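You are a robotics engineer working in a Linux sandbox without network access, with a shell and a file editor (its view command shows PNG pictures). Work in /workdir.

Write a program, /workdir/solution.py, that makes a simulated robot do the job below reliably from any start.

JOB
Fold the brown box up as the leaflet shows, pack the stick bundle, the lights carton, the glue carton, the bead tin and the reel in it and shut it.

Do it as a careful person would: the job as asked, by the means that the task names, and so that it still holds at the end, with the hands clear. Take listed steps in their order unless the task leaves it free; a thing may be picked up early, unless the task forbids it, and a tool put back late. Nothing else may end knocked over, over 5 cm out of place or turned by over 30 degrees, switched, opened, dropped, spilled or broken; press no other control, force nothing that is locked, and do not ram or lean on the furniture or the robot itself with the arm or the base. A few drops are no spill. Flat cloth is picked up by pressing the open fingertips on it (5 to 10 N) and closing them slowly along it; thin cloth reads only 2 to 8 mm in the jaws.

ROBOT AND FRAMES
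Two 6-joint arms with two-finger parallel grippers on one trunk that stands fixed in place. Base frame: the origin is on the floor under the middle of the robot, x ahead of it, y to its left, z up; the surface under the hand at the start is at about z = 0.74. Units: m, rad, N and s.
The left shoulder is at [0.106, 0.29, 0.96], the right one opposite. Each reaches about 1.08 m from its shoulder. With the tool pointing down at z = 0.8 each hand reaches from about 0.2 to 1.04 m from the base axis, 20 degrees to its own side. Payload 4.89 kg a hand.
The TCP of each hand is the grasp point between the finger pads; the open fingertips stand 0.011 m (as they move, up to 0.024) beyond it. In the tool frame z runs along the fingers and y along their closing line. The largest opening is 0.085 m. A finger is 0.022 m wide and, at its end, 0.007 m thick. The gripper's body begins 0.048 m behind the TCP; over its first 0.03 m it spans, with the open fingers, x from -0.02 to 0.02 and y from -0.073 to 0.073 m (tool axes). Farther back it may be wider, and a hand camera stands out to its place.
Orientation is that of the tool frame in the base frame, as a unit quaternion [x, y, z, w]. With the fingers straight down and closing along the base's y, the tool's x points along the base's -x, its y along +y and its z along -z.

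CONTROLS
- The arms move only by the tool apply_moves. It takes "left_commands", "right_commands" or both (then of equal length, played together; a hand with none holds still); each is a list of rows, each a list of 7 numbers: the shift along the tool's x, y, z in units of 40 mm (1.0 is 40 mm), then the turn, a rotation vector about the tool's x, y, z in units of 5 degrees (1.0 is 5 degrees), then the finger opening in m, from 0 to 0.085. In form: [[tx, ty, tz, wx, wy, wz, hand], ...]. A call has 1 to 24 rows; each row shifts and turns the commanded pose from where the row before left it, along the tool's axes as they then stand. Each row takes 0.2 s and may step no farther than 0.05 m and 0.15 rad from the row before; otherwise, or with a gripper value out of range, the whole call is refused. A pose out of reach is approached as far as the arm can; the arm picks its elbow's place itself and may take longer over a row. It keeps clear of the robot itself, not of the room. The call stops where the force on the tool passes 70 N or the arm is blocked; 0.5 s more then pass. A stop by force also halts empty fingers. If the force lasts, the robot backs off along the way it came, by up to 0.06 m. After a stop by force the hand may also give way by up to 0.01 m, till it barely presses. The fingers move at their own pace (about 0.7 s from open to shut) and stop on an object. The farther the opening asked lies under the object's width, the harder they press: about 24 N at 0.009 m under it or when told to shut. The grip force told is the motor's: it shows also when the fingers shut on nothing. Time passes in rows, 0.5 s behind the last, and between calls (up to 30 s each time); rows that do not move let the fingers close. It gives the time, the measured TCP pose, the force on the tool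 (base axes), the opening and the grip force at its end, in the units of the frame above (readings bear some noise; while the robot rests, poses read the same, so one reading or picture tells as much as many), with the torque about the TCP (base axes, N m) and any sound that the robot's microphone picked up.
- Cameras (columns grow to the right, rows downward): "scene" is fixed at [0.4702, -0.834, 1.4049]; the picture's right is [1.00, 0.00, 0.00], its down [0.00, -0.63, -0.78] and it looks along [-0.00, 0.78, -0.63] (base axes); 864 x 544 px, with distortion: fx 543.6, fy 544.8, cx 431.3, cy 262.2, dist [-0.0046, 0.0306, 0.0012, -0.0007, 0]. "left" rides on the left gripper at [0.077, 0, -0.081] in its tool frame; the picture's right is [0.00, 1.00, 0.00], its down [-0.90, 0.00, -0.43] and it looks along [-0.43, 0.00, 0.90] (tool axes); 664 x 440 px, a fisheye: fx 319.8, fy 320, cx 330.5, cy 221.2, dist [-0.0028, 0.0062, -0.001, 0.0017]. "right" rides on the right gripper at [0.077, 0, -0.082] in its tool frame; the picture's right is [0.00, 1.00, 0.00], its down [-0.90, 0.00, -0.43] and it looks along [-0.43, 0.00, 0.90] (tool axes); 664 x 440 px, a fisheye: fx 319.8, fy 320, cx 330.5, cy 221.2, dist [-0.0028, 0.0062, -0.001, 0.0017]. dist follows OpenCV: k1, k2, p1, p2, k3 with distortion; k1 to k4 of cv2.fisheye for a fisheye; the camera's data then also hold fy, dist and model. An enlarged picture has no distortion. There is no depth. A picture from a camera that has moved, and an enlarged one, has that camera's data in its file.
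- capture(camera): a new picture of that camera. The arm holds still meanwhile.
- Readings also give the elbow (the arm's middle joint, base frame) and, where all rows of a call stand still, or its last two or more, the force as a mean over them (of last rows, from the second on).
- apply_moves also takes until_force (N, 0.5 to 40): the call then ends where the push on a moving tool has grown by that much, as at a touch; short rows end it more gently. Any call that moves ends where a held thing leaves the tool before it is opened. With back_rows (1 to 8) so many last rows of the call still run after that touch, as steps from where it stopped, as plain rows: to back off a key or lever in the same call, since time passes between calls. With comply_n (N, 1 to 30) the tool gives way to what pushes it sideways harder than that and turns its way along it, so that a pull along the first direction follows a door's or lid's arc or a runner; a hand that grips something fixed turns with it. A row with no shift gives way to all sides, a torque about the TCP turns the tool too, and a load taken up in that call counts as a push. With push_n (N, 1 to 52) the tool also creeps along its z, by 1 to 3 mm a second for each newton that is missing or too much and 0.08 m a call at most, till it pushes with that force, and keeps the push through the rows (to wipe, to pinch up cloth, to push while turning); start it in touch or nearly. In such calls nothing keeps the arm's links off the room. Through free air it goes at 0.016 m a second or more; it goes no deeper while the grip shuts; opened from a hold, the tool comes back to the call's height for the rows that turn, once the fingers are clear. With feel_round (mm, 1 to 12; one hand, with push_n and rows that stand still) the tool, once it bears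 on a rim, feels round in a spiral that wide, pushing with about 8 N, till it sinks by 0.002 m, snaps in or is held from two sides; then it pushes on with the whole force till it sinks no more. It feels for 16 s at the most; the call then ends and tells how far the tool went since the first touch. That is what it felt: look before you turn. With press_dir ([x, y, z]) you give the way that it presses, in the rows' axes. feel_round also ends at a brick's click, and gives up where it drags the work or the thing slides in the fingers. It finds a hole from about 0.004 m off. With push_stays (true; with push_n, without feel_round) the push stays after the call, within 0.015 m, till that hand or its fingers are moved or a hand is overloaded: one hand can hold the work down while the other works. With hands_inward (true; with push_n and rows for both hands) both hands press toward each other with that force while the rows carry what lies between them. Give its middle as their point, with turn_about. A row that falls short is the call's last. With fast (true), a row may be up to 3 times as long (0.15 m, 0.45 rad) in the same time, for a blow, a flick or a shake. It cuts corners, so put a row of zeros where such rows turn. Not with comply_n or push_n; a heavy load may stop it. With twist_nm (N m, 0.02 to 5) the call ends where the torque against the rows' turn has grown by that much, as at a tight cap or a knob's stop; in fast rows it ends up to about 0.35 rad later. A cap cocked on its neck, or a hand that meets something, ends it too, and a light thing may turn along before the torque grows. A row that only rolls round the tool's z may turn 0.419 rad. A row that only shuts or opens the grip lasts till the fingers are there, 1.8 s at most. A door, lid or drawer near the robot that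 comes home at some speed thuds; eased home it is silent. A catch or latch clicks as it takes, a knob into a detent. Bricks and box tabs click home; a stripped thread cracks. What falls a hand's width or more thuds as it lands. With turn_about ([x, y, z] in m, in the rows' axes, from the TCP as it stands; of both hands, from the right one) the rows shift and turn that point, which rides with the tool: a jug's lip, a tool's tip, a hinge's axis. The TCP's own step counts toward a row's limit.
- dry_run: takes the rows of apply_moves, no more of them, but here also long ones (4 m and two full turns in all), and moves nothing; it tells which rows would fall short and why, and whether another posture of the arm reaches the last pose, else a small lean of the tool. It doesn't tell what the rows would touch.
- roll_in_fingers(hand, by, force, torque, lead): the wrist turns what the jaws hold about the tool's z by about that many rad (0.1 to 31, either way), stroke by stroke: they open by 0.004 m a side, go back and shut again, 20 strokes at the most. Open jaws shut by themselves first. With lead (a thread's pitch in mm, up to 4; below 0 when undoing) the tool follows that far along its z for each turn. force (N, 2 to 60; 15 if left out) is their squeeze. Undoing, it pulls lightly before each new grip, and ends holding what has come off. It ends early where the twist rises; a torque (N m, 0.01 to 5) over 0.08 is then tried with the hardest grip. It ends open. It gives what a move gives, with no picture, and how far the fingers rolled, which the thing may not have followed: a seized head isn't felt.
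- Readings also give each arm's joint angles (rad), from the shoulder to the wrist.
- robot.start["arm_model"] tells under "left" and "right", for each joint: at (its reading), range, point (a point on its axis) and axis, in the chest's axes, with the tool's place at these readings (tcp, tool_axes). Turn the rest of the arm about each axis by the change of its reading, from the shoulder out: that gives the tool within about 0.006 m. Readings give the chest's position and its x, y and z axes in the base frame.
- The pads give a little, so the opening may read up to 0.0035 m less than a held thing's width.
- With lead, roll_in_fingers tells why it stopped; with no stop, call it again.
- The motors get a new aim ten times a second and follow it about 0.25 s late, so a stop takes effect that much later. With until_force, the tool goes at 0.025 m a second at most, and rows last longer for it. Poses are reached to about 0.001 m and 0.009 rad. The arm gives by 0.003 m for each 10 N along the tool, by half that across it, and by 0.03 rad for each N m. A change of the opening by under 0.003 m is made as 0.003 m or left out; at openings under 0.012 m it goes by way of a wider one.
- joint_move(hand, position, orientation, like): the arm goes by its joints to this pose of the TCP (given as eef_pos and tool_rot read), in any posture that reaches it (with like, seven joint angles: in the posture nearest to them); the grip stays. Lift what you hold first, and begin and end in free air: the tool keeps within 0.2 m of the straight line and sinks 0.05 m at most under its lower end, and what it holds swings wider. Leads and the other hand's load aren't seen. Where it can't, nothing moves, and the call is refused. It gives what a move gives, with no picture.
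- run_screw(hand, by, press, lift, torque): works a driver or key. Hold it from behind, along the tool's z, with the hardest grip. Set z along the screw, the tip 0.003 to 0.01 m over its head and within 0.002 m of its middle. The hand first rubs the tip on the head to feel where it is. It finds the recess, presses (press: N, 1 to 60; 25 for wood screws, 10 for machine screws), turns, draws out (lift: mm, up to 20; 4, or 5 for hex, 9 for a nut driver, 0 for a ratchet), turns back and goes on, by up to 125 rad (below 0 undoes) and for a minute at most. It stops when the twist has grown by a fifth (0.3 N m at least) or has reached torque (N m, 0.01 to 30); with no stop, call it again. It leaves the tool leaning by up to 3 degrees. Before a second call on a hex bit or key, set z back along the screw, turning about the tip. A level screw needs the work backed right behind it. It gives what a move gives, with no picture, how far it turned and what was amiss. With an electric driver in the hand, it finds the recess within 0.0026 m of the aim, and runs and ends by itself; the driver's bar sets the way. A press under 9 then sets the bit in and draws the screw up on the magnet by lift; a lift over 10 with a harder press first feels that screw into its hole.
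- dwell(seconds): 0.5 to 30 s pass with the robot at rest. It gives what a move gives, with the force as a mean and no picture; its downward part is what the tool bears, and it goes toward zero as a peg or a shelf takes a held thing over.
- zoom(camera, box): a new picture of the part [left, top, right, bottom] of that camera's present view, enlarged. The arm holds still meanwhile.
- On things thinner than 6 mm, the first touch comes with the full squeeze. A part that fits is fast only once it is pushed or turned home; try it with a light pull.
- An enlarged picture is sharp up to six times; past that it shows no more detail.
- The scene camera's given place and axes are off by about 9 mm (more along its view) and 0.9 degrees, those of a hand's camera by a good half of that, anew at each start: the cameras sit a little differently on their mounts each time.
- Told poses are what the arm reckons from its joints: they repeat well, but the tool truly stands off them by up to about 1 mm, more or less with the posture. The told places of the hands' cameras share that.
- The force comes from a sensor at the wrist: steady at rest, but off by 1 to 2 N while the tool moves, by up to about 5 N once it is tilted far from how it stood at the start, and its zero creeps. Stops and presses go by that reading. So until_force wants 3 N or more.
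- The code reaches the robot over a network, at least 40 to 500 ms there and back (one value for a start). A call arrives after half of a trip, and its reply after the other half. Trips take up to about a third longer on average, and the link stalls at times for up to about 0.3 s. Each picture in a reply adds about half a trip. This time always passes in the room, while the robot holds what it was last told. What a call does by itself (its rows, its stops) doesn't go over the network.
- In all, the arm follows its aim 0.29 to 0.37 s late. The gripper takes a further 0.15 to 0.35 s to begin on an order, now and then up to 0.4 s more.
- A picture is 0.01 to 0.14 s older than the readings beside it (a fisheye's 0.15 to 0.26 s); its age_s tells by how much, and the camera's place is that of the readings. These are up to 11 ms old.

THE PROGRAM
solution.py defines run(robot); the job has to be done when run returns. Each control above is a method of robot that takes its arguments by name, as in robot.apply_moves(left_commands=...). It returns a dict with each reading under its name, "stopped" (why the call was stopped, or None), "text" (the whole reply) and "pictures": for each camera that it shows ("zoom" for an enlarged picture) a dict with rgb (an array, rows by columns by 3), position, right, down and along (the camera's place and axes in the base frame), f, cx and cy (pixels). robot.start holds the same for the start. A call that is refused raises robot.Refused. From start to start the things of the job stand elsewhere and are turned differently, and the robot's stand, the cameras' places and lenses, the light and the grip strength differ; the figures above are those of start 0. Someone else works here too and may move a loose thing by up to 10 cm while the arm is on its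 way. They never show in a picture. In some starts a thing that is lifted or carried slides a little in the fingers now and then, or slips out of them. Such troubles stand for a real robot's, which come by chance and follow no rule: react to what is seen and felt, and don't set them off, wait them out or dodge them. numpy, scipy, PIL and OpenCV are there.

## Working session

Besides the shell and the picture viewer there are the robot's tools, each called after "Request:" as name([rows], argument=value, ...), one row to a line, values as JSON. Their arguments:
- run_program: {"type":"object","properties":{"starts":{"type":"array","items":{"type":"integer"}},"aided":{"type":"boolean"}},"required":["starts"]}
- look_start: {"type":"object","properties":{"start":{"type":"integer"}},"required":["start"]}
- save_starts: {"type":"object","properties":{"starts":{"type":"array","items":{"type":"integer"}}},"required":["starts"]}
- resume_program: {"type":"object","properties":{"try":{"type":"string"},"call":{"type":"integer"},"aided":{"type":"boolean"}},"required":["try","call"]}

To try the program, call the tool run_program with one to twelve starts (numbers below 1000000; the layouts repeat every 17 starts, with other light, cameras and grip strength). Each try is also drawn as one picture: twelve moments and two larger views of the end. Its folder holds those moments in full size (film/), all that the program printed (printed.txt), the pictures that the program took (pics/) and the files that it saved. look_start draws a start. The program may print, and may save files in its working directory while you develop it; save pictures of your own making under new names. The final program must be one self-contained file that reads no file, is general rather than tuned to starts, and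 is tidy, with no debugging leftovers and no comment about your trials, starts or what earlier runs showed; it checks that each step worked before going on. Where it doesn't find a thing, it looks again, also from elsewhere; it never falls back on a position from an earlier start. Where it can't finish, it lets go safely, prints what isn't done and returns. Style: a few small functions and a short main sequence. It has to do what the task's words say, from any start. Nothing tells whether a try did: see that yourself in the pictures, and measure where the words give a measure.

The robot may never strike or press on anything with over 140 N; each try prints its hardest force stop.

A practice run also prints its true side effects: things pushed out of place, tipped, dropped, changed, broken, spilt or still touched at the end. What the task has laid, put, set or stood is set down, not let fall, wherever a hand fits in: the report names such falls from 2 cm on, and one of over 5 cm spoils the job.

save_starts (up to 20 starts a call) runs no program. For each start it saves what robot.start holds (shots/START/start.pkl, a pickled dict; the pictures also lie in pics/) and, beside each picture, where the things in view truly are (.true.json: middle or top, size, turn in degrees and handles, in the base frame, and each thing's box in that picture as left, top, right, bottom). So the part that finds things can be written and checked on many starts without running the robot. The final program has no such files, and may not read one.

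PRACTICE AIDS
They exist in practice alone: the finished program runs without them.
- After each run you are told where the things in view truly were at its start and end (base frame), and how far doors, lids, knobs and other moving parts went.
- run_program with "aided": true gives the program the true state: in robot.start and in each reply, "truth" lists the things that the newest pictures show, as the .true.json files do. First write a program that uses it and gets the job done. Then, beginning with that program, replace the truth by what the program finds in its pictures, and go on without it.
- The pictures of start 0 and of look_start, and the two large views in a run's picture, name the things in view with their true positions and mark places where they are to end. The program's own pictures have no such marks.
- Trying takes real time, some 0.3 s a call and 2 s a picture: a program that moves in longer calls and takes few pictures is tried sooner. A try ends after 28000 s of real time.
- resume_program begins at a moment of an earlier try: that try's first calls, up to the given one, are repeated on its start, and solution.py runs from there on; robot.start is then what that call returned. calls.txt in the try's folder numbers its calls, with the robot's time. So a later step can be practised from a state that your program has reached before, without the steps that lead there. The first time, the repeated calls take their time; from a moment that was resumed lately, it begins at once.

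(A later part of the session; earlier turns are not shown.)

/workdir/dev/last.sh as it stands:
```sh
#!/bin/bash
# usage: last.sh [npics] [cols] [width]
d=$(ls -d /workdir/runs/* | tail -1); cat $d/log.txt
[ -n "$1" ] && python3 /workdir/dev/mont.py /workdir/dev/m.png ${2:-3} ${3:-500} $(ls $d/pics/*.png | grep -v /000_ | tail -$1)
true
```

```bash
cd /workdir && ls && ls src dev && wc -l src/* dev/*.py && cat dev/build.sh
```

```text
__pycache__
dev
pics
runs
shots
solution.py
src
start0
dev:
build.sh
cam.py
devlib.py
e1.py
fold_run031.py
l.sh
last.sh
lib0.py
m.png
m2.png
main.py
main_run031.py
mont.py
packopt.py
probe.py
x1.py
x2.py
x3.py

src:
10_motion.py
40_fold.py
  152 src/10_motion.py
  244 src/40_fold.py
   22 dev/cam.py
   29 dev/devlib.py
   23 dev/e1.py
  244 dev/fold_run031.py
   75 dev/lib0.py
   67 dev/main.py
   67 dev/main_run031.py
   14 dev/mont.py
   43 dev/packopt.py
   21 dev/probe.py
   15 dev/x1.py
   24 dev/x2.py
   20 dev/x3.py
 1060 total
#!/bin/bash
# usage: build.sh "stage stage" [main]
cd /workdir; (cat src/[0-8]*.py dev/devlib.py; echo "STAGES='$1'"; cat ${2:-dev/main.py}) > solution.py; python3 -m py_compile solution.py
```

```bash
cd /workdir && cat src/10_motion.py && cat src/40_fold.py
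```

```text
import cv2
import numpy as np
from scipy.optimize import least_squares
from scipy.spatial.transform import Rotation

HANDS = ("left", "right")
DOWN = np.diag([-1.0, 1.0, -1.0])


class Failed(Exception):
    """A step that could not be done."""


# ---------------------------------------------------------------- poses (mm, degrees)

def sin(degrees):
    return np.sin(np.radians(degrees))


def cos(degrees):
    return np.cos(np.radians(degrees))


def rot(axis, degrees):
    return Rotation.from_euler(axis, degrees, degrees=True).as_matrix()


def pose(position=(0, 0, 0), rotation=np.eye(3)):
    matrix = np.eye(4)
    matrix[:3, :3], matrix[:3, 3] = rotation, position
    return matrix


def carry(frame, points):
    return np.asarray(points, float) @ frame[:3, :3].T + frame[:3, 3]


def tip_length(opening):
    """How far the fingertips stand beyond the TCP."""
    return np.sqrt(57.15 ** 2 - (opening / 2 - 5.6) ** 2) - 32.65


def tips(frame, point, rotation, opening, at=(0, 0, 0)):
    """Waypoint that puts `at` (tool axes, from midway between the fingertips) on a point of a frame."""
    tcp = np.asarray(point, float) - rotation @ (np.asarray(at, float) + [0, 0, tip_length(opening)])
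    return frame @ pose(tcp, rotation), opening


def shifted(waypoint, by):
    return pose(by) @ waypoint[0], waypoint[1]


def unit(vector):
    return vector / np.linalg.norm(vector, axis=-1, keepdims=True)


def posture(hand, matrix):
    """For TCP poses: the wrist's distance from the arm's base axis, the arm's stretch and its last joint's angle."""
    side = 1 if hand == "left" else -1
    wrist = matrix[..., :3, 3] - 242 * matrix[..., :3, 2] - (60, 420 * side, 960)
    radius = np.hypot(wrist[..., 0], wrist[..., 1])
    heading = np.arctan2(wrist[..., 1], wrist[..., 0]) + side * np.arcsin(np.minimum(134 / radius, 1))
    across = np.stack([-np.sin(heading), np.cos(heading), 0 * heading], -1)
    axis = unit(np.cross(across, matrix[..., :3, 2]))
    stretch = np.linalg.norm(wrist + 134 * side * across + 100 * axis, axis=-1)
    twist = np.arctan2((axis * matrix[..., :3, 1]).sum(-1), (axis * matrix[..., :3, 0]).sum(-1))
    return radius, stretch, np.degrees(twist)


# ---------------------------------------------------------------- the arms

class Arms:
    """Turns lists of waypoints (TCP pose, opening) into rows and keeps the commanded poses."""

    def __init__(self, robot):
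        self.robot = robot
        self.reading = robot.start
        self.aim = {h: (self.tcp(h), min(85.0, self.opening(h))) for h in HANDS}

    def tcp(self, hand):
        rotation = Rotation.from_quat(self.reading[hand + "_tool_rot"]).as_matrix()
        return pose(1000 * np.array(self.reading[hand + "_eef_pos"]), rotation)

    def opening(self, hand):
        return 1000 * self.reading[hand + "_width"]

    def force(self, hand):
        return np.array(self.reading[hand + "_force"])

    def wait(self, seconds):
        self.reading = self.robot.dwell(seconds=seconds)

    def go(self, step=40.0, touch=None, **paths):
        """Move through the waypoints, `step` mm a row. With `touch` (N), tell whether a touch ended it."""
        rows = self._spread({h: p if isinstance(p, list) else [p] for h, p in paths.items()}, step)
        options = {"until_force": touch} if touch else {}
        while rows:
            commands = {h + "_commands": self._commands(h, [r[h] for r in rows[:24]]) for h in rows[0]}
            self.reading = self.robot.apply_moves(**commands, **options)
            why = self.reading["stopped"]
            self.aim.update(rows[:24][-1])
            if "out of reach" in self.reading["text"]:
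                log("REACH", [l for l in self.reading["text"].split("\n") if "out of reach" in l])
                self.aim = {h: (self.tcp(h), self.aim[h][1]) for h in HANDS}
                raise Failed("a pose was out of the arm's reach")
            if not why:
                rows = rows[24:]
                continue
            log("STOP", why[:150])
            idle = dict(self.aim)
            self.aim = {h: (self.tcp(h), self.aim[h][1]) for h in HANDS}
            if touch and "as much as was asked" in why:
                return True
            if "left the tool" not in why:
                raise Failed("a move was stopped: " + why)
            rows = [{**idle, **r} for r in rows[int(why.split("row ")[1].split()[0]) - 1:]]
        return False

    def _spread(self, paths, step):
        rows, now = [], {h: self.aim[h] for h in paths}
        for k in range(max(map(len, paths.values()))):
            goal = {h: p[min(k, len(p) - 1)] for h, p in paths.items()}
            shift = {h: goal[h][0][:3, 3] - now[h][0][:3, 3] for h in paths}
            turn = {h: Rotation.from_matrix(now[h][0][:3, :3].T @ goal[h][0][:3, :3]) for h in paths}
            count = 1 + int(max(max(np.linalg.norm(shift[h]) / step, turn[h].magnitude() / 0.14) for h in paths))
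            for part in np.arange(1, count + 1) / count:
                rows.append({h: (pose(now[h][0][:3, 3] + part * shift[h],
                                      now[h][0][:3, :3] @ (turn[h] ** part).as_matrix()),
                                 now[h][1] + part * (goal[h][1] - now[h][1])) for h in paths})
            now = goal
        return rows

    def _commands(self, hand, waypoints):
        commands, before = [], self.aim[hand][0]
        for matrix, opening in waypoints:
            change, before = np.linalg.inv(before) @ matrix, matrix
            turn = Rotation.from_matrix(change[:3, :3]).as_rotvec(degrees=True)
            commands.append([*map(float, change[:3, 3] / 40), *map(float, turn / 5),
                             float(np.clip(opening, 0, 85)) / 1000])
        return commands

    def over(self, hand, waypoint, height=900.0):
        """Path that rises to a height, crosses over and comes down on a waypoint."""
        def raised(w):
            return shifted(w, (0, 0, max(0.0, height - w[0][2, 3])))
        (start, opening), goal = raised(self.aim[hand]), raised(waypoint)
        half = Rotation.from_matrix(start[:3, :3].T @ goal[0][:3, :3]) ** 0.5
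        middle = pose((start[:3, 3] + goal[0][:3, 3]) / 2, start[:3, :3] @ half.as_matrix())
        if abs(posture(hand, middle)[2] - (posture(hand, start)[2] + posture(hand, goal[0])[2]) / 2) > 90:
            middle = middle @ pose(rotation=rot("z", 180))
        return [(start, opening), (middle, opening), goal, waypoint]


# ---------------------------------------------------------------- folding

CARD = 3.0
SIDE_X, WALL_Y, EAR_Y = 81.3, 86.7, 83.2


def hold(arms, box, hand, x, y, opening=70.0, camera_up=True, lean=35):
    """Press the base on the table, with the hand leaning away to its own side."""
    side = 1 if hand == "left" else -1
    rotation = rot("x", -lean * side) @ rot("z", 90 * side * (1 if camera_up else -1)) @ DOWN
    arms.go(**{hand: arms.over(hand, tips(box, (x, y, 22), rotation, opening))})
    arms.go(step=5, **{hand: tips(box, (x, y, -4), rotation, opening)})


def withdraw(arms, hand, height=940.0):
    waypoint = arms.aim[hand]
    arms.go(step=20, **{hand: shifted(waypoint, (0, 0, max(0.0, height - waypoint[0][2, 3])))})


class Scoop:
    """Gets two fingers under a panel that lies flat, and swings it about its crease.

    The frame lies on the table under the crease, its x pointing from the free edge to the crease."""

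    def __init__(self, arms, hand, frame, reach, opening, flip=False, most_lean=90):
        self.most_lean = most_lean
        self.arms, self.hand, self.frame, self.reach, self.opening = arms, hand, frame, reach, opening
        self.span = opening + 13
        self.sign = -1 if flip else 1

    def at(self, x, z, yaw=0.0, roll=0.0, lean=0.0, finger=0.0, depth=0.0, y=0.0):
        rotation = rot("z", -yaw) @ rot("x", roll) @ rot("y", -min(lean, self.most_lean)) @ rot("z", 90 - 90 * self.sign) @ DOWN
        point = (-11 * self.sign, finger * self.span / 2 * self.sign, -depth)
        return tips(self.frame, (x, y + (finger - 1) * self.span / 2, z), rotation, self.opening, point)

    def on_arc(self, angle, radius=None, **how):
        radius = radius or self.reach
        return self.at(-radius * cos(angle) - 1.5 * sin(angle), 1.5 + radius * sin(angle) - 1.5 * cos(angle), **how)

    def go(self, path, step=6.0):
        self.arms.go(step=step, **{self.hand: path})

    def push(self):
        return -(self.frame[:3, 0] @ self.arms.force(self.hand))

    def get_under(self):
        """One finger drags the edge up by friction while the other stays low and swings in under it."""
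        first = {"yaw": 4.0, "finger": 1}
        self.go(self.arms.over(self.hand, self.at(-self.reach - 7, 10, **first)), 40)
        self.go(self.at(-self.reach - 6, -0.8, **first), 4)
        idle, x = self.push(), -self.reach + 3.5
        for _ in range(4):
            self.go(self.at(x, -0.8, **first), 4)
            show(self.arms, self.frame, "edge", [self.hand])
            missing = 12 - (self.push() - idle)
            if missing < 2:
                break
            x += min(missing / 3, 2.5)
        roll = np.degrees(np.arcsin(7.5 / self.span))
        self.go([self.at(x, -0.8 + 7.5 * k / 2, roll=roll * k / 2, **first) for k in (1, 2)]
                + [self.at(x - 3, 8, yaw=-6, roll=roll, lean=6, finger=1)])
        show(self.arms, self.frame, "under", [self.hand])
        self.frame = self.frame @ pose((x + self.reach - 5, 0, 0))
        low = {"finger": -1, "yaw": -10, "depth": 6}
        self.go([self.on_arc(np.degrees(height / self.reach), self.reach - over, roll=r, lean=lean, **low)
                 for height, over, r, lean in ((10, 4.5, roll, 13), (16, 4, roll, 22), (24, 3, 0, 27))])
        show(self.arms, self.frame, "lifted", [self.hand])
        peek(self.arms, [self.hand], "lifted")


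def fold_side(arms, box, side):
    hold(arms, box, "left", -45 * side, 15, opening=0, camera_up=False)
    frame = box @ pose((side * SIDE_X, 15, 0), rot("z", 90 + 90 * side))
    scoop = Scoop(arms, "right", frame, 51.5, 30, flip=side > 0)
    scoop.get_under()
    scoop.go([scoop.on_arc(40, 49, lean=25, depth=7), scoop.on_arc(55, 50, lean=20, depth=10), scoop.on_arc(70, lean=18, depth=12)])
    show(arms, box, "70")
    scoop.go([scoop.on_arc(a, 40, lean=15) for a in (85, 100, 115, 128, 138, 146)], 8)
    show(arms, box, "top")
    peek(arms, ["right"], "held")
    arms.wait(12)
    scoop.go([scoop.on_arc(a, 40, lean=15) for a in (125, 105, 85, 65)], 10)
    withdraw(arms, "right")
    peek(arms, ["right"], "released")
    withdraw(arms, "left")


def fold_ear(arms, box, hand, side, end):
    """Push an ear round with a fingertip, low down so that its side wall is not pushed over."""
    def at(angle, lift=0.0):
        along = np.array([-side * sin(angle), end * cos(angle), 0])
        normal = np.array([side * cos(angle), end * sin(angle), 0])
        lean = np.interp(angle, [20, 75, 110, 150], [12, 24, 24, 18])
        half = 11 * abs(normal[0]) + 9 * abs(normal[1])
        rotation = Rotation.from_rotvec(np.cross([0, 0, 1], normal) * lean, degrees=True).as_matrix() @ DOWN
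        point = np.array([side * (SIDE_X + 1), end * EAR_Y, 5 + half * sin(lean) + lift])
        return tips(box, point + 44 * along + (CARD / 2 + half * cos(lean)) * normal, rotation, 0)
    arms.go(**{hand: arms.over(hand, at(-22, 12), 850)})
    arms.go(step=8, **{hand: [at(a) for a in range(-18, 31, 12)]})
    show(arms, box, "ear30", [hand]); peek(arms, [hand], "30")
    arms.go(step=8, **{hand: [at(a) for a in range(42, 151, 12)]})
    show(arms, box, "ear")
    peek(arms, [hand], "held")
    arms.wait(12)
    arms.go(step=12, **{hand: [at(a) for a in (135, 120, 105, 90, 75, 60)] + [at(60, 80)]})


def raise_front(arms, box):
    scoop = Scoop(arms, "left", box @ pose((0, WALL_Y, 0), rot("z", -90)), 106.3, 30)
    scoop.get_under()
    scoop.go([scoop.on_arc(a, r, lean=lean, depth=depth) for a, r, lean, depth in
              ((22, 103, 27, 7), (35, 104, 25, 8), (50, 105, 22, 10), (70, 106, 18, 12))], 8)
    show(arms, box, "70"); peek(arms, ["left"], "70")
    scoop.go([scoop.on_arc(a, 92, lean=15) for a in (85, 95, 102)], 8)
    show(arms, box, "top"); peek(arms, ["left", "scene"], "held")
    arms.wait(5)
    scoop.go([scoop.on_arc(a, 92, lean=15) for a in (85, 70, 55, 42)], 10)
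    peek(arms, ["left"], "released")


def roll_front(arms, box):
    """One finger leads the inner wall over the ears, the other backs the front wall; then they pinch."""
    def at(y, z, opening=44.0, lean=0.0):
        return tips(box, (-35, y, z), rot("y", -15) @ rot("x", -lean) @ DOWN, opening, (0, -opening / 2, 0))

    def on_wall(angle):
        return at(WALL_Y + 90 * cos(angle) + 10, 1.5 + 90 * sin(angle) - 2, lean=10)
    arms.go(left=arms.over("left", on_wall(38), 880))
    arms.go(step=10, left=[on_wall(a) for a in (50, 65, 80, 90)])
    arms.go(step=5, left=[at(y, z) for y, z in ((80, 94), (65, 88), (52, 77), (46, 61), (45, 45), (45, 35))])
    show(arms, box, "rolled"); peek(arms, ["left"], "rolled")
    arms.go(step=2, left=[at(88 - opening, z, opening) for opening, z in ((36, 30), (28, 25), (20, 21), (14, 19))])
    show(arms, box, "closed"); peek(arms, ["left"], "closed")
    arms.go(left=[(at(78.5, 19, 9.5)[0], 6.0)] * 4)
    show(arms, box, "pinch"); peek(arms, ["left"], "pinch")


def lock_front(arms, box):
    """Press the wall top down so that the tabs go into their slots."""
    def at(y, z):
        return tips(box, (45, y, z), rot("y", 10) @ rot("x", 15) @ rot("z", 90) @ DOWN, 0)
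    arms.go(step=20, right=shifted(arms.aim["right"], (0, 0, 70)))
    arms.go(right=[at(20, 110), at(81, 75), at(81, 62)])
    for z in range(54, 33, -2):
        arms.go(step=4, right=at(81, z))
        show(arms, box, f"z{z}"); peek(arms, ["left"])
        if arms.force("right")[2] > 42:
            break
    arms.go(step=15, right=[at(81, 80), at(-30, 160)])
    peek(arms, ["left"], "pressed")
    arms.go(left=[(arms.aim["left"][0], 30.0)] * 4)
    peek(arms, ["left", "scene"], "open")


LID_Y, FLAP_Y, WING_X, TUCK = -137.8, -300.8, 75.7, 42.3


def raise_back(arms, box):
    arms.go(left=arms.over("left", tips(box, (0, 83.3, 20), DOWN, 30)))
    arms.go(left=[(arms.aim["left"][0], 0.0)] * 2)
    reach = TUCK - FLAP_Y - WALL_Y
    scoop = Scoop(arms, "right", box @ pose((0, -WALL_Y, 0), rot("z", 90)) @ pose((0, 15, 0)), reach, 30)
    scoop.get_under()
    scoop.go([scoop.on_arc(a, reach - 2, lean=lean, depth=depth) for a, lean, depth in
              ((10, 30, 10), (20, 32, 14), (30, 32, 16), (40, 30, 18), (50, 25, 18), (60, 20, 20), (70, 15, 20))], 15)
    show(arms, box, "70"); peek(arms, ["scene", "left"], "70")
    scoop.go([scoop.on_arc(a, reach - 22, lean=12) for a in (80, 90, 103)], 15)
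    show(arms, box, "top"); peek(arms, ["scene", "left"], "held")
    arms.wait(12)
    scoop.go([scoop.on_arc(a, reach - 22, lean=12) for a in (90, 78, 66, 54)]
             + [scoop.on_arc(a, reach - 10, lean=30) for a in (45, 36)] + [scoop.on_arc(33, reach + 25, lean=30)], 20)
    peek(arms, ["scene", "left"], "released")
    arms.go(left=[(arms.aim["left"][0], 30.0)] * 2)


def on_lid(box, x, y, angle, rotation, height):
    """Closed fingertips at a height above the lid's outer face, the lid being raised by an angle."""
    place = box @ pose((0, -WALL_Y, 0), rot("x", -angle))
    return tips(box, carry(np.linalg.inv(box) @ place, (x, y + WALL_Y, height)), rotation, 0)


def lay_lid(arms, box, hand, x, y, rotation):
    arms.go(**{hand: arms.over(hand, on_lid(box, x, y, 75, rotation, 10), 960)})
    arms.go(step=12, **{hand: [on_lid(box, x, y, a, rotation, 9) for a in (60, 45, 30, 15, 5)]})
    arms.go(step=5, **{hand: on_lid(box, x, y, 0, rotation, -9)})


def free_lid(arms, box, hand, x, y, rotation):
    arms.go(step=10, **{hand: [on_lid(box, x, y, a, rotation, 9) for a in (0, 15, 30, 45, 60, 75)]})


def crease_tuck(arms, hand, frame, flip, top):
    scoop = Scoop(arms, hand, frame, TUCK, 30, flip, 0)
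    scoop.get_under()
    scoop.go([scoop.on_arc(48, TUCK - 2, lean=25, depth=7), scoop.on_arc(60, lean=20, depth=9), scoop.on_arc(72, lean=16, depth=10)]
             + [scoop.on_arc(a, 32, lean=15) for a in (*range(88, top, 16), top)])
    show(arms, frame, "top"); peek(arms, [hand, "scene"], "held")
    arms.wait(12)
    scoop.go([scoop.on_arc(a, 32, lean=15) for a in range(top - 20, int(0.6 * top) - 35, -15)], 10)


def shut(arms, box):
    """The right hand lowers the lid with one finger and backs the box with the other; the left tucks the flap in."""
    def finger(y, z, lean, opening, out=6.5, depth=0.0):
        return tips(box, (0, y, z), rot("x", lean) @ DOWN, opening, (0, opening / 2 + out, -depth))

    def raised(angle, radius, lean, opening, *where):
        return finger(-WALL_Y - radius * cos(angle) - 1.5 * sin(angle), 1.5 + radius * sin(angle) - 1.5 * cos(angle),
                      lean, opening, *where)

    def lowered(angle, radius=75.5, lean=30):
        return finger(-WALL_Y + radius * sin(angle) - 1.5 * cos(angle), 52.6 + radius * cos(angle) + 1.5 * sin(angle),
                      lean, 85, 6.5 if angle + lean < 90 else 0)

    def front(y, z, lean, edge=-11):
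        return tips(box, (0, y, z), rot("x", -lean) @ rot("z", -90) @ DOWN, 40, (edge, 0, 0))
    arms.go(left=arms.over("left", front(88.2, 69, 33, -4)))
    arms.go(step=5, left=front(88.2, 47, 33, -4))
    arms.go(right=arms.over("right", raised(15, 250, 35, 0, 12, 10), 960))
    arms.go(step=15, right=[raised(a, 214, 35, 0, 12, 20) for a in range(20, 71, 10)]
            + [raised(80, 195, 40, 30), raised(90, 185, 40, 60)])
    show(arms, box, "upright"); peek(arms, ["scene"], "upright")
    arms.go(step=10, right=[lowered(*at) for at in ((8, 115, 40), (16, 95, 38), (25, 80, 35), (35, 75, 32), (45,), (56,))])
    show(arms, box, "56"); peek(arms, ["scene", "left"], "56")
    arms.go(step=10, left=[front(100, 66, 33, -4), front(125, 75, 8)])
    arms.go(step=5, right=[lowered(62), lowered(69)])
    show(arms, box, "69"); peek(arms, ["scene", "left"], "69")
    arms.go(step=6, left=[front(y, z, 8) for y, z in ((102, 75), (90, 66), (80, 62), (71, 61))])
    show(arms, box, "tucked"); peek(arms, ["scene", "left"], "tucked")
    arms.go(step=3, right=[lowered(76), lowered(80)], left=[front(72, 61, 8), front(76, 61, 12)])
    show(arms, box, "80"); peek(arms, ["scene", "left"], "80")
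    arms.go(step=10, left=[front(90, 64, 12), front(90, 100, 8), front(50, 100, 8)])
    show(arms, box, "free"); peek(arms, ["scene", "left"], "free")
    for z in (70, 60, 55, 50):
        arms.go(step=6, left=front(50, z, 8))
        show(arms, box, f"z{z}"); peek(arms, ["left"])
    arms.go(step=10, right=shifted(arms.aim["right"], box[:3, :3] @ (0, -15, 30)))
    arms.go(right=shifted(arms.aim["right"], box[:3, :3] @ (0, -100, 100)))
    arms.wait(8)
    arms.go(step=10, left=[front(50, 100, 8), front(150, 200, 8)])
    for _ in range(4):
        peek(arms, ["left", "scene"])
        arms.wait(15)
```

```bash
cd /workdir && cat dev/main.py dev/devlib.py dev/x3.py dev/cam.py dev/l.sh
```

```text
def view(A,B,hand='right',x=-20,y=0,z=170,tag='view'):
    A.go(**{hand:A.over(hand,tips(B,(x,y,z),DOWN@rot('y',15),85))})
    T=peek(A,[hand],tag); return true_frame(T)
def park(A,B,hand):
    s=1 if hand=='left' else -1
    A.go(**{hand:A.over(hand,tips(B,(0,s*280,220),DOWN,A.aim[hand][1]))})
def relook(A,B):
    park(A,B,'left'); B=view(A,B); park(A,B,'right'); return B
def st_sides(A,B):
    for side in (-1,1):
        fold_side(A,B,side); B=relook(A,B)
    return B
def st_ears(A,B):
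    for hand,other,end in (('left','right',1),('right','left',-1)):
        hold(A,B,other,0,-end*25)
        for side in (-1,1): fold_ear(A,B,hand,side,end)
        withdraw(A,hand); withdraw(A,other); B=relook(A,B)
    return B
def st_front(A,B):
    hold(A,B,'right',0,-20,opening=40,camera_up=False,lean=30)
    raise_front(A,B); withdraw(A,'left',880); roll_front(A,B); lock_front(A,B)
    withdraw(A,'left'); withdraw(A,'right'); return relook(A,B)
def st_back(A,B):
    raise_back(A,B); withdraw(A,'left'); withdraw(A,'right',1000); park(A,B,'left'); peek(A); return B
def lid_frame(A,hand):
    T=peek(A,[hand,'scene'],'lid')
    P=[];Q=[]
    for k,p in {'lid':(0,LID_Y),'lid flap':(0,FLAP_Y),'left lid wing':(WING_X,-219.3),'right lid wing':(-WING_X,-219.3)}.items():
        t=T.get('brown box '+k)
        if t: log(k,t['pivot'],t['axis'],t['centre'])
        if t and 'wing' not in k: P.append(p); Q.append(t['pivot'][:2])
    P=np.array(P,float); Q=np.array(Q)*1000
    x=least_squares(lambda x:(P@rot('z',x[2])[:2,:2].T+x[:2]-Q).ravel(),[460,-130,0]).x
    log('lidframe',x)
    return pose([x[0],x[1],740],rot('z',x[2]))
def st_wings(A,B):
    for side in (1,-1):
        R=rot('x',-27)@rot('z',-90)@DOWN if side<0 else rot('x',-22)@rot('y',-25)@DOWN
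        lay_lid(A,B,'left',-25*side,-235,R); show(A,B,'laid')
        A.go(right=A.over('right',tips(B,(side*70,-330,150),DOWN,30),940))
        L=lid_frame(A,'right')
        crease_tuck(A,'right',L@pose((side*WING_X,-240-side*0,0),rot('z',90+90*side))@pose((0,21.5,0)),side>0,158)
        withdraw(A,'right',900); peek(A,['right'],'released'); A.go(right=shifted(A.aim['right'],(0,-200,60)))
        free_lid(A,B,'left',-25*side,-235,R); T=peek(A,['scene','left','right'],'freed')
        B=L
    return B
def st_flap(A,B):
    R=rot('x',-27)@rot('z',-90)@DOWN
    lay_lid(A,B,'left',0,-195,R); show(A,B,'laid')
    A.go(right=A.over('right',tips(B,(0,-380,150),rot('z',90)@DOWN,30),940))
    L=lid_frame(A,'right')
    crease_tuck(A,'right',L@pose((0,FLAP_Y,0),rot('z',90))@pose((0,21.5,0)),False,100)
    withdraw(A,'right',900); peek(A,['right'],'released'); A.go(right=shifted(A.aim['right'],(0,-120,60)))
    free_lid(A,B,'left',0,-195,R); withdraw(A,'left',1000); park(A,B,'left'); T=peek(A,['scene','left','right'],'freed')
    return L
def st_shut(A,B):
    B=true_frame(peek(A,['scene','left','right'])); shut(A,B); return B
def st_none(A,B): return B
def run(robot):
    A=Arms(robot); T=truth(robot.start)
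    B=true_frame(T) if 'brown box' in T else pose((466,-131,740))
    if not STAGES.startswith(('wings','flap','shut')): B=relook(A,B)
    else: B=true_frame(peek(A,['scene','left','right']))
    for st in STAGES.split():
        log('=====',st,'t',A.reading['time_s']); B=globals()['st_'+st](A,B)
    peek(A)
    A.wait(0.5)
import pickle
np.set_printoptions(suppress=True,precision=2,linewidth=200)
LOG=open('log.txt','w')
def log(*a): print(*a,file=LOG,flush=True)
def truth(r): return {t['name']:t for t in r.get('truth') or []}
PIV={'brown box left side':(81.3,0),'brown box right side':(-81.3,0),'brown box front wall':(0,86.7),'brown box back wall':(0,-86.7)}
def true_frame(T):
    b=T['brown box']; P=[(0,0)]; Q=[b['centre'][:2]]
    for k,p in PIV.items():
        if k in T: P.append(p); Q.append(T[k]['pivot'][:2])
    P=np.array(P,float); Q=np.array(Q)*1000
    def res(x): return np.r_[(P@rot('z',x[2])[:2,:2].T+x[:2]-Q).ravel(),x[2]-(b['yaw']-180)]
    x=least_squares(res,[*Q[0],b['yaw']-180]).x
    return pose([x[0],x[1],740],rot('z',x[2]))
NSHOT=[0]
def peek(A,cams=('scene',),tag=''):
    T={}
    for c in cams:
        r=A.robot.capture(camera=c); T.update(truth(r))
    b=T.get('brown box')
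    log('LOOK',tag,b and (b['centre'],b['yaw'],b['tilt']),{k[10:]:v['now'] for k,v in T.items() if 'now' in v and abs(v['now'])>0.7})
    return T
def show(A,B,tag,hands=HANDS):
    r=A.reading; s=f"{tag} t={r['time_s']}"
    for h in hands:
        m=np.linalg.inv(B)@A.tcp(h); c=np.linalg.inv(B)@A.aim[h][0]; w=A.opening(h)
        s+=f" | {h[0]} tip={np.round((m[:3,3]+m[:3,2]*tip_length(w)),1)} err={np.round((m[:3,3]-c[:3,3]),1)} F={np.round(B[:3,:3].T@A.force(h),1)} w={w:.1f}"
    snd=[l[:150] for l in r['text'].split('\n') if not l.startswith(('time_s','left_','right_','chest','left joints','right joints'))]
    log(s,snd or '')
def run(robot):
    A=Arms(robot); I=np.eye(4)
    def shot(h):
        A.wait(0.5); r=robot.capture(camera=h); return truth(r)
    T=truth(robot.start)
    for tilt in (-10,30):
        A.go(**{h:(pose((430,s*280,1200),rot('y',-tilt)@DOWN),0) for h,s in (('left',1),('right',-1))})
        for h in HANDS: T.update(shot(h))
    B=true_frame(T); log(B)
    pickle.dump((T,B),open('truth.pkl','wb'))
    for h,o in (('right','left'),('left','right')):
        s=1 if o=='left' else -1
        A.go(**{o:A.over(o,(pose((400,s*560,1150),DOWN),0))})
        for yaw,z,y,lean in ((0,330,-60,0),(90,330,0,0),(-90,330,0,0),(0,200,0,0),(0,260,-s*150,25)):
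            try: A.go(**{h:A.over(h,(B@pose((0,y,z),rot('x',s*lean)@rot('z',yaw)@DOWN),0),1080)}); shot(h)
            except Failed: pass
        A.go(**{h:A.over(h,A.aim[h],1100)[0]})
    t=T['lights carton']; R=rot('z',(t['yaw']+90)%180-90)@DOWN; c=np.array(T['glue carton']['centre'])*1000
    for z in (950,860):
        A.go(left=A.over('left',(pose((c[0],c[1],z),R),0 if z>900 else 60))); shot('left')
import numpy as np, cv2, json
from PIL import Image
def load(path):
    p=json.load(open(path[:-4]+'.json')); p['rgb']=np.array(Image.open(path).convert('RGB')); return p
def project(p,P):
    d=np.asarray(P,float)-p['position']
    x,y,z=d@np.array(p['right']),d@np.array(p['down']),d@np.array(p['along'])
    m=p.get('model')
    if m=='fisheye':
        r=np.hypot(x,y)+1e-12; t=np.arctan2(r,z); k=p['dist']
        s=t*(1+k[0]*t**2+k[1]*t**4+k[2]*t**6+k[3]*t**8)/r; u,v=x*s,y*s
    else:
        u,v=x/z,y/z
        if m=='radial':
            k1,k2,p1,p2,k3=p['dist']; r2=u*u+v*v; g=1+k1*r2+k2*r2**2+k3*r2**3
            u,v=u*g+2*p1*u*v+p2*(r2+2*u*u),v*g+p1*(r2+2*v*v)+2*p2*u*v
    return np.stack([p['cx']+p['f']*u,p['cy']+p.get('fy',p['f'])*v],-1)
def ortho(p,B,xs,ys,z):
    X,Y=np.meshgrid(xs,ys,indexing='ij')
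    P=np.stack([X,Y,np.full_like(X,z)],-1)@B[:3,:3].T+B[:3,3]
    uv=project(p,P).astype(np.float32)
    return cv2.remap(p['rgb'],uv[...,0],uv[...,1],cv2.INTER_CUBIC)
#!/bin/bash
# log of last run without the settled parts
/workdir/dev/last.sh "$@" | sed -E "s/(, )?'(left|right) (back ear|front ear|side)': 8[5-9][0-9.]*//g; s/(, )?'(wall top|inner wall|front wall)': (8[89]|9[01])[0-9.]*//g" | cut -c1-260
```

```bash
cd /workdir && ls runs/033_start10/pics runs/033_start11/pics && python3 dev/mont.py dev/m.png 4 480 runs/033_start10/pics/*.png && cat runs/033_start10/pics/003*.json; cat dev/last.sh; cat dev/mont.py
```

```text
runs/033_start10/pics:
000_left.json
000_left.png
000_right.json
000_right.png
000_scene.json
000_scene.png
003_left.json
003_left.png
005_right.json
005_right.png
009_left.json
009_left.png
011_right.json
011_right.png
016_right.json
016_right.png
020_right.json
020_right.png
025_right.json
025_right.png
029_right.json
029_right.png
033_right.json
033_right.png
039_left.json
039_left.png
043_left.json
043_left.png
048_left.json
048_left.png
052_left.json
052_left.png
056_left.json
056_left.png
061_left.json
061_left.png
064_left.json
064_left.png

runs/033_start11/pics:
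000_left.json
000_left.png
000_right.json
000_right.png
000_scene.json
000_scene.png
003_left.json
003_left.png
005_right.json
005_right.png
009_left.json
009_left.png
011_right.json
011_right.png
016_right.json
016_right.png
020_right.json
020_right.png
025_right.json
025_right.png
029_right.json
029_right.png
{"position": [0.3689, 0.2795, 1.2931], "right": [-0.0002, 1.0, -0.0009], "down": [0.9642, 0.0004, 0.2649], "along": [0.2649, -0.0008, -0.9642], "f": 319.8, "cx": 330.5, "cy": 221.2, "fy": 320.0, "dist": [-0.0028, 0.0062, -0.001, 0.0017], "model": "fisheye", "age_s": 0.187}#!/bin/bash
# usage: last.sh [npics] [cols] [width]
d=$(ls -d /workdir/runs/* | tail -1); cat $d/log.txt
[ -n "$1" ] && python3 /workdir/dev/mont.py /workdir/dev/m.png ${2:-3} ${3:-500} $(ls $d/pics/*.png | grep -v /000_ | tail -$1)
true
import sys, numpy as np
from PIL import Image, ImageDraw
def mont(files, out, cols=3, w=600):
    ims=[Image.open(f).convert('RGB') for f in files]
    ims=[i.resize((w,int(i.height*w/i.width)),Image.LANCZOS) for i in ims]
    h=max(i.height for i in ims)
    rows=(len(ims)+cols-1)//cols
    M=Image.new('RGB',(cols*w,rows*h))
    d=ImageDraw.Draw(M)
    for k,i in enumerate(ims):
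        M.paste(i,((k%cols)*w,(k//cols)*h)); d.text(((k%cols)*w+3,(k//cols)*h+3),files[k][-28:],fill=(255,0,0))
    M.save(out)
if __name__=='__main__':
    mont(sys.argv[4:],sys.argv[1],int(sys.argv[2]),int(sys.argv[3]))
```

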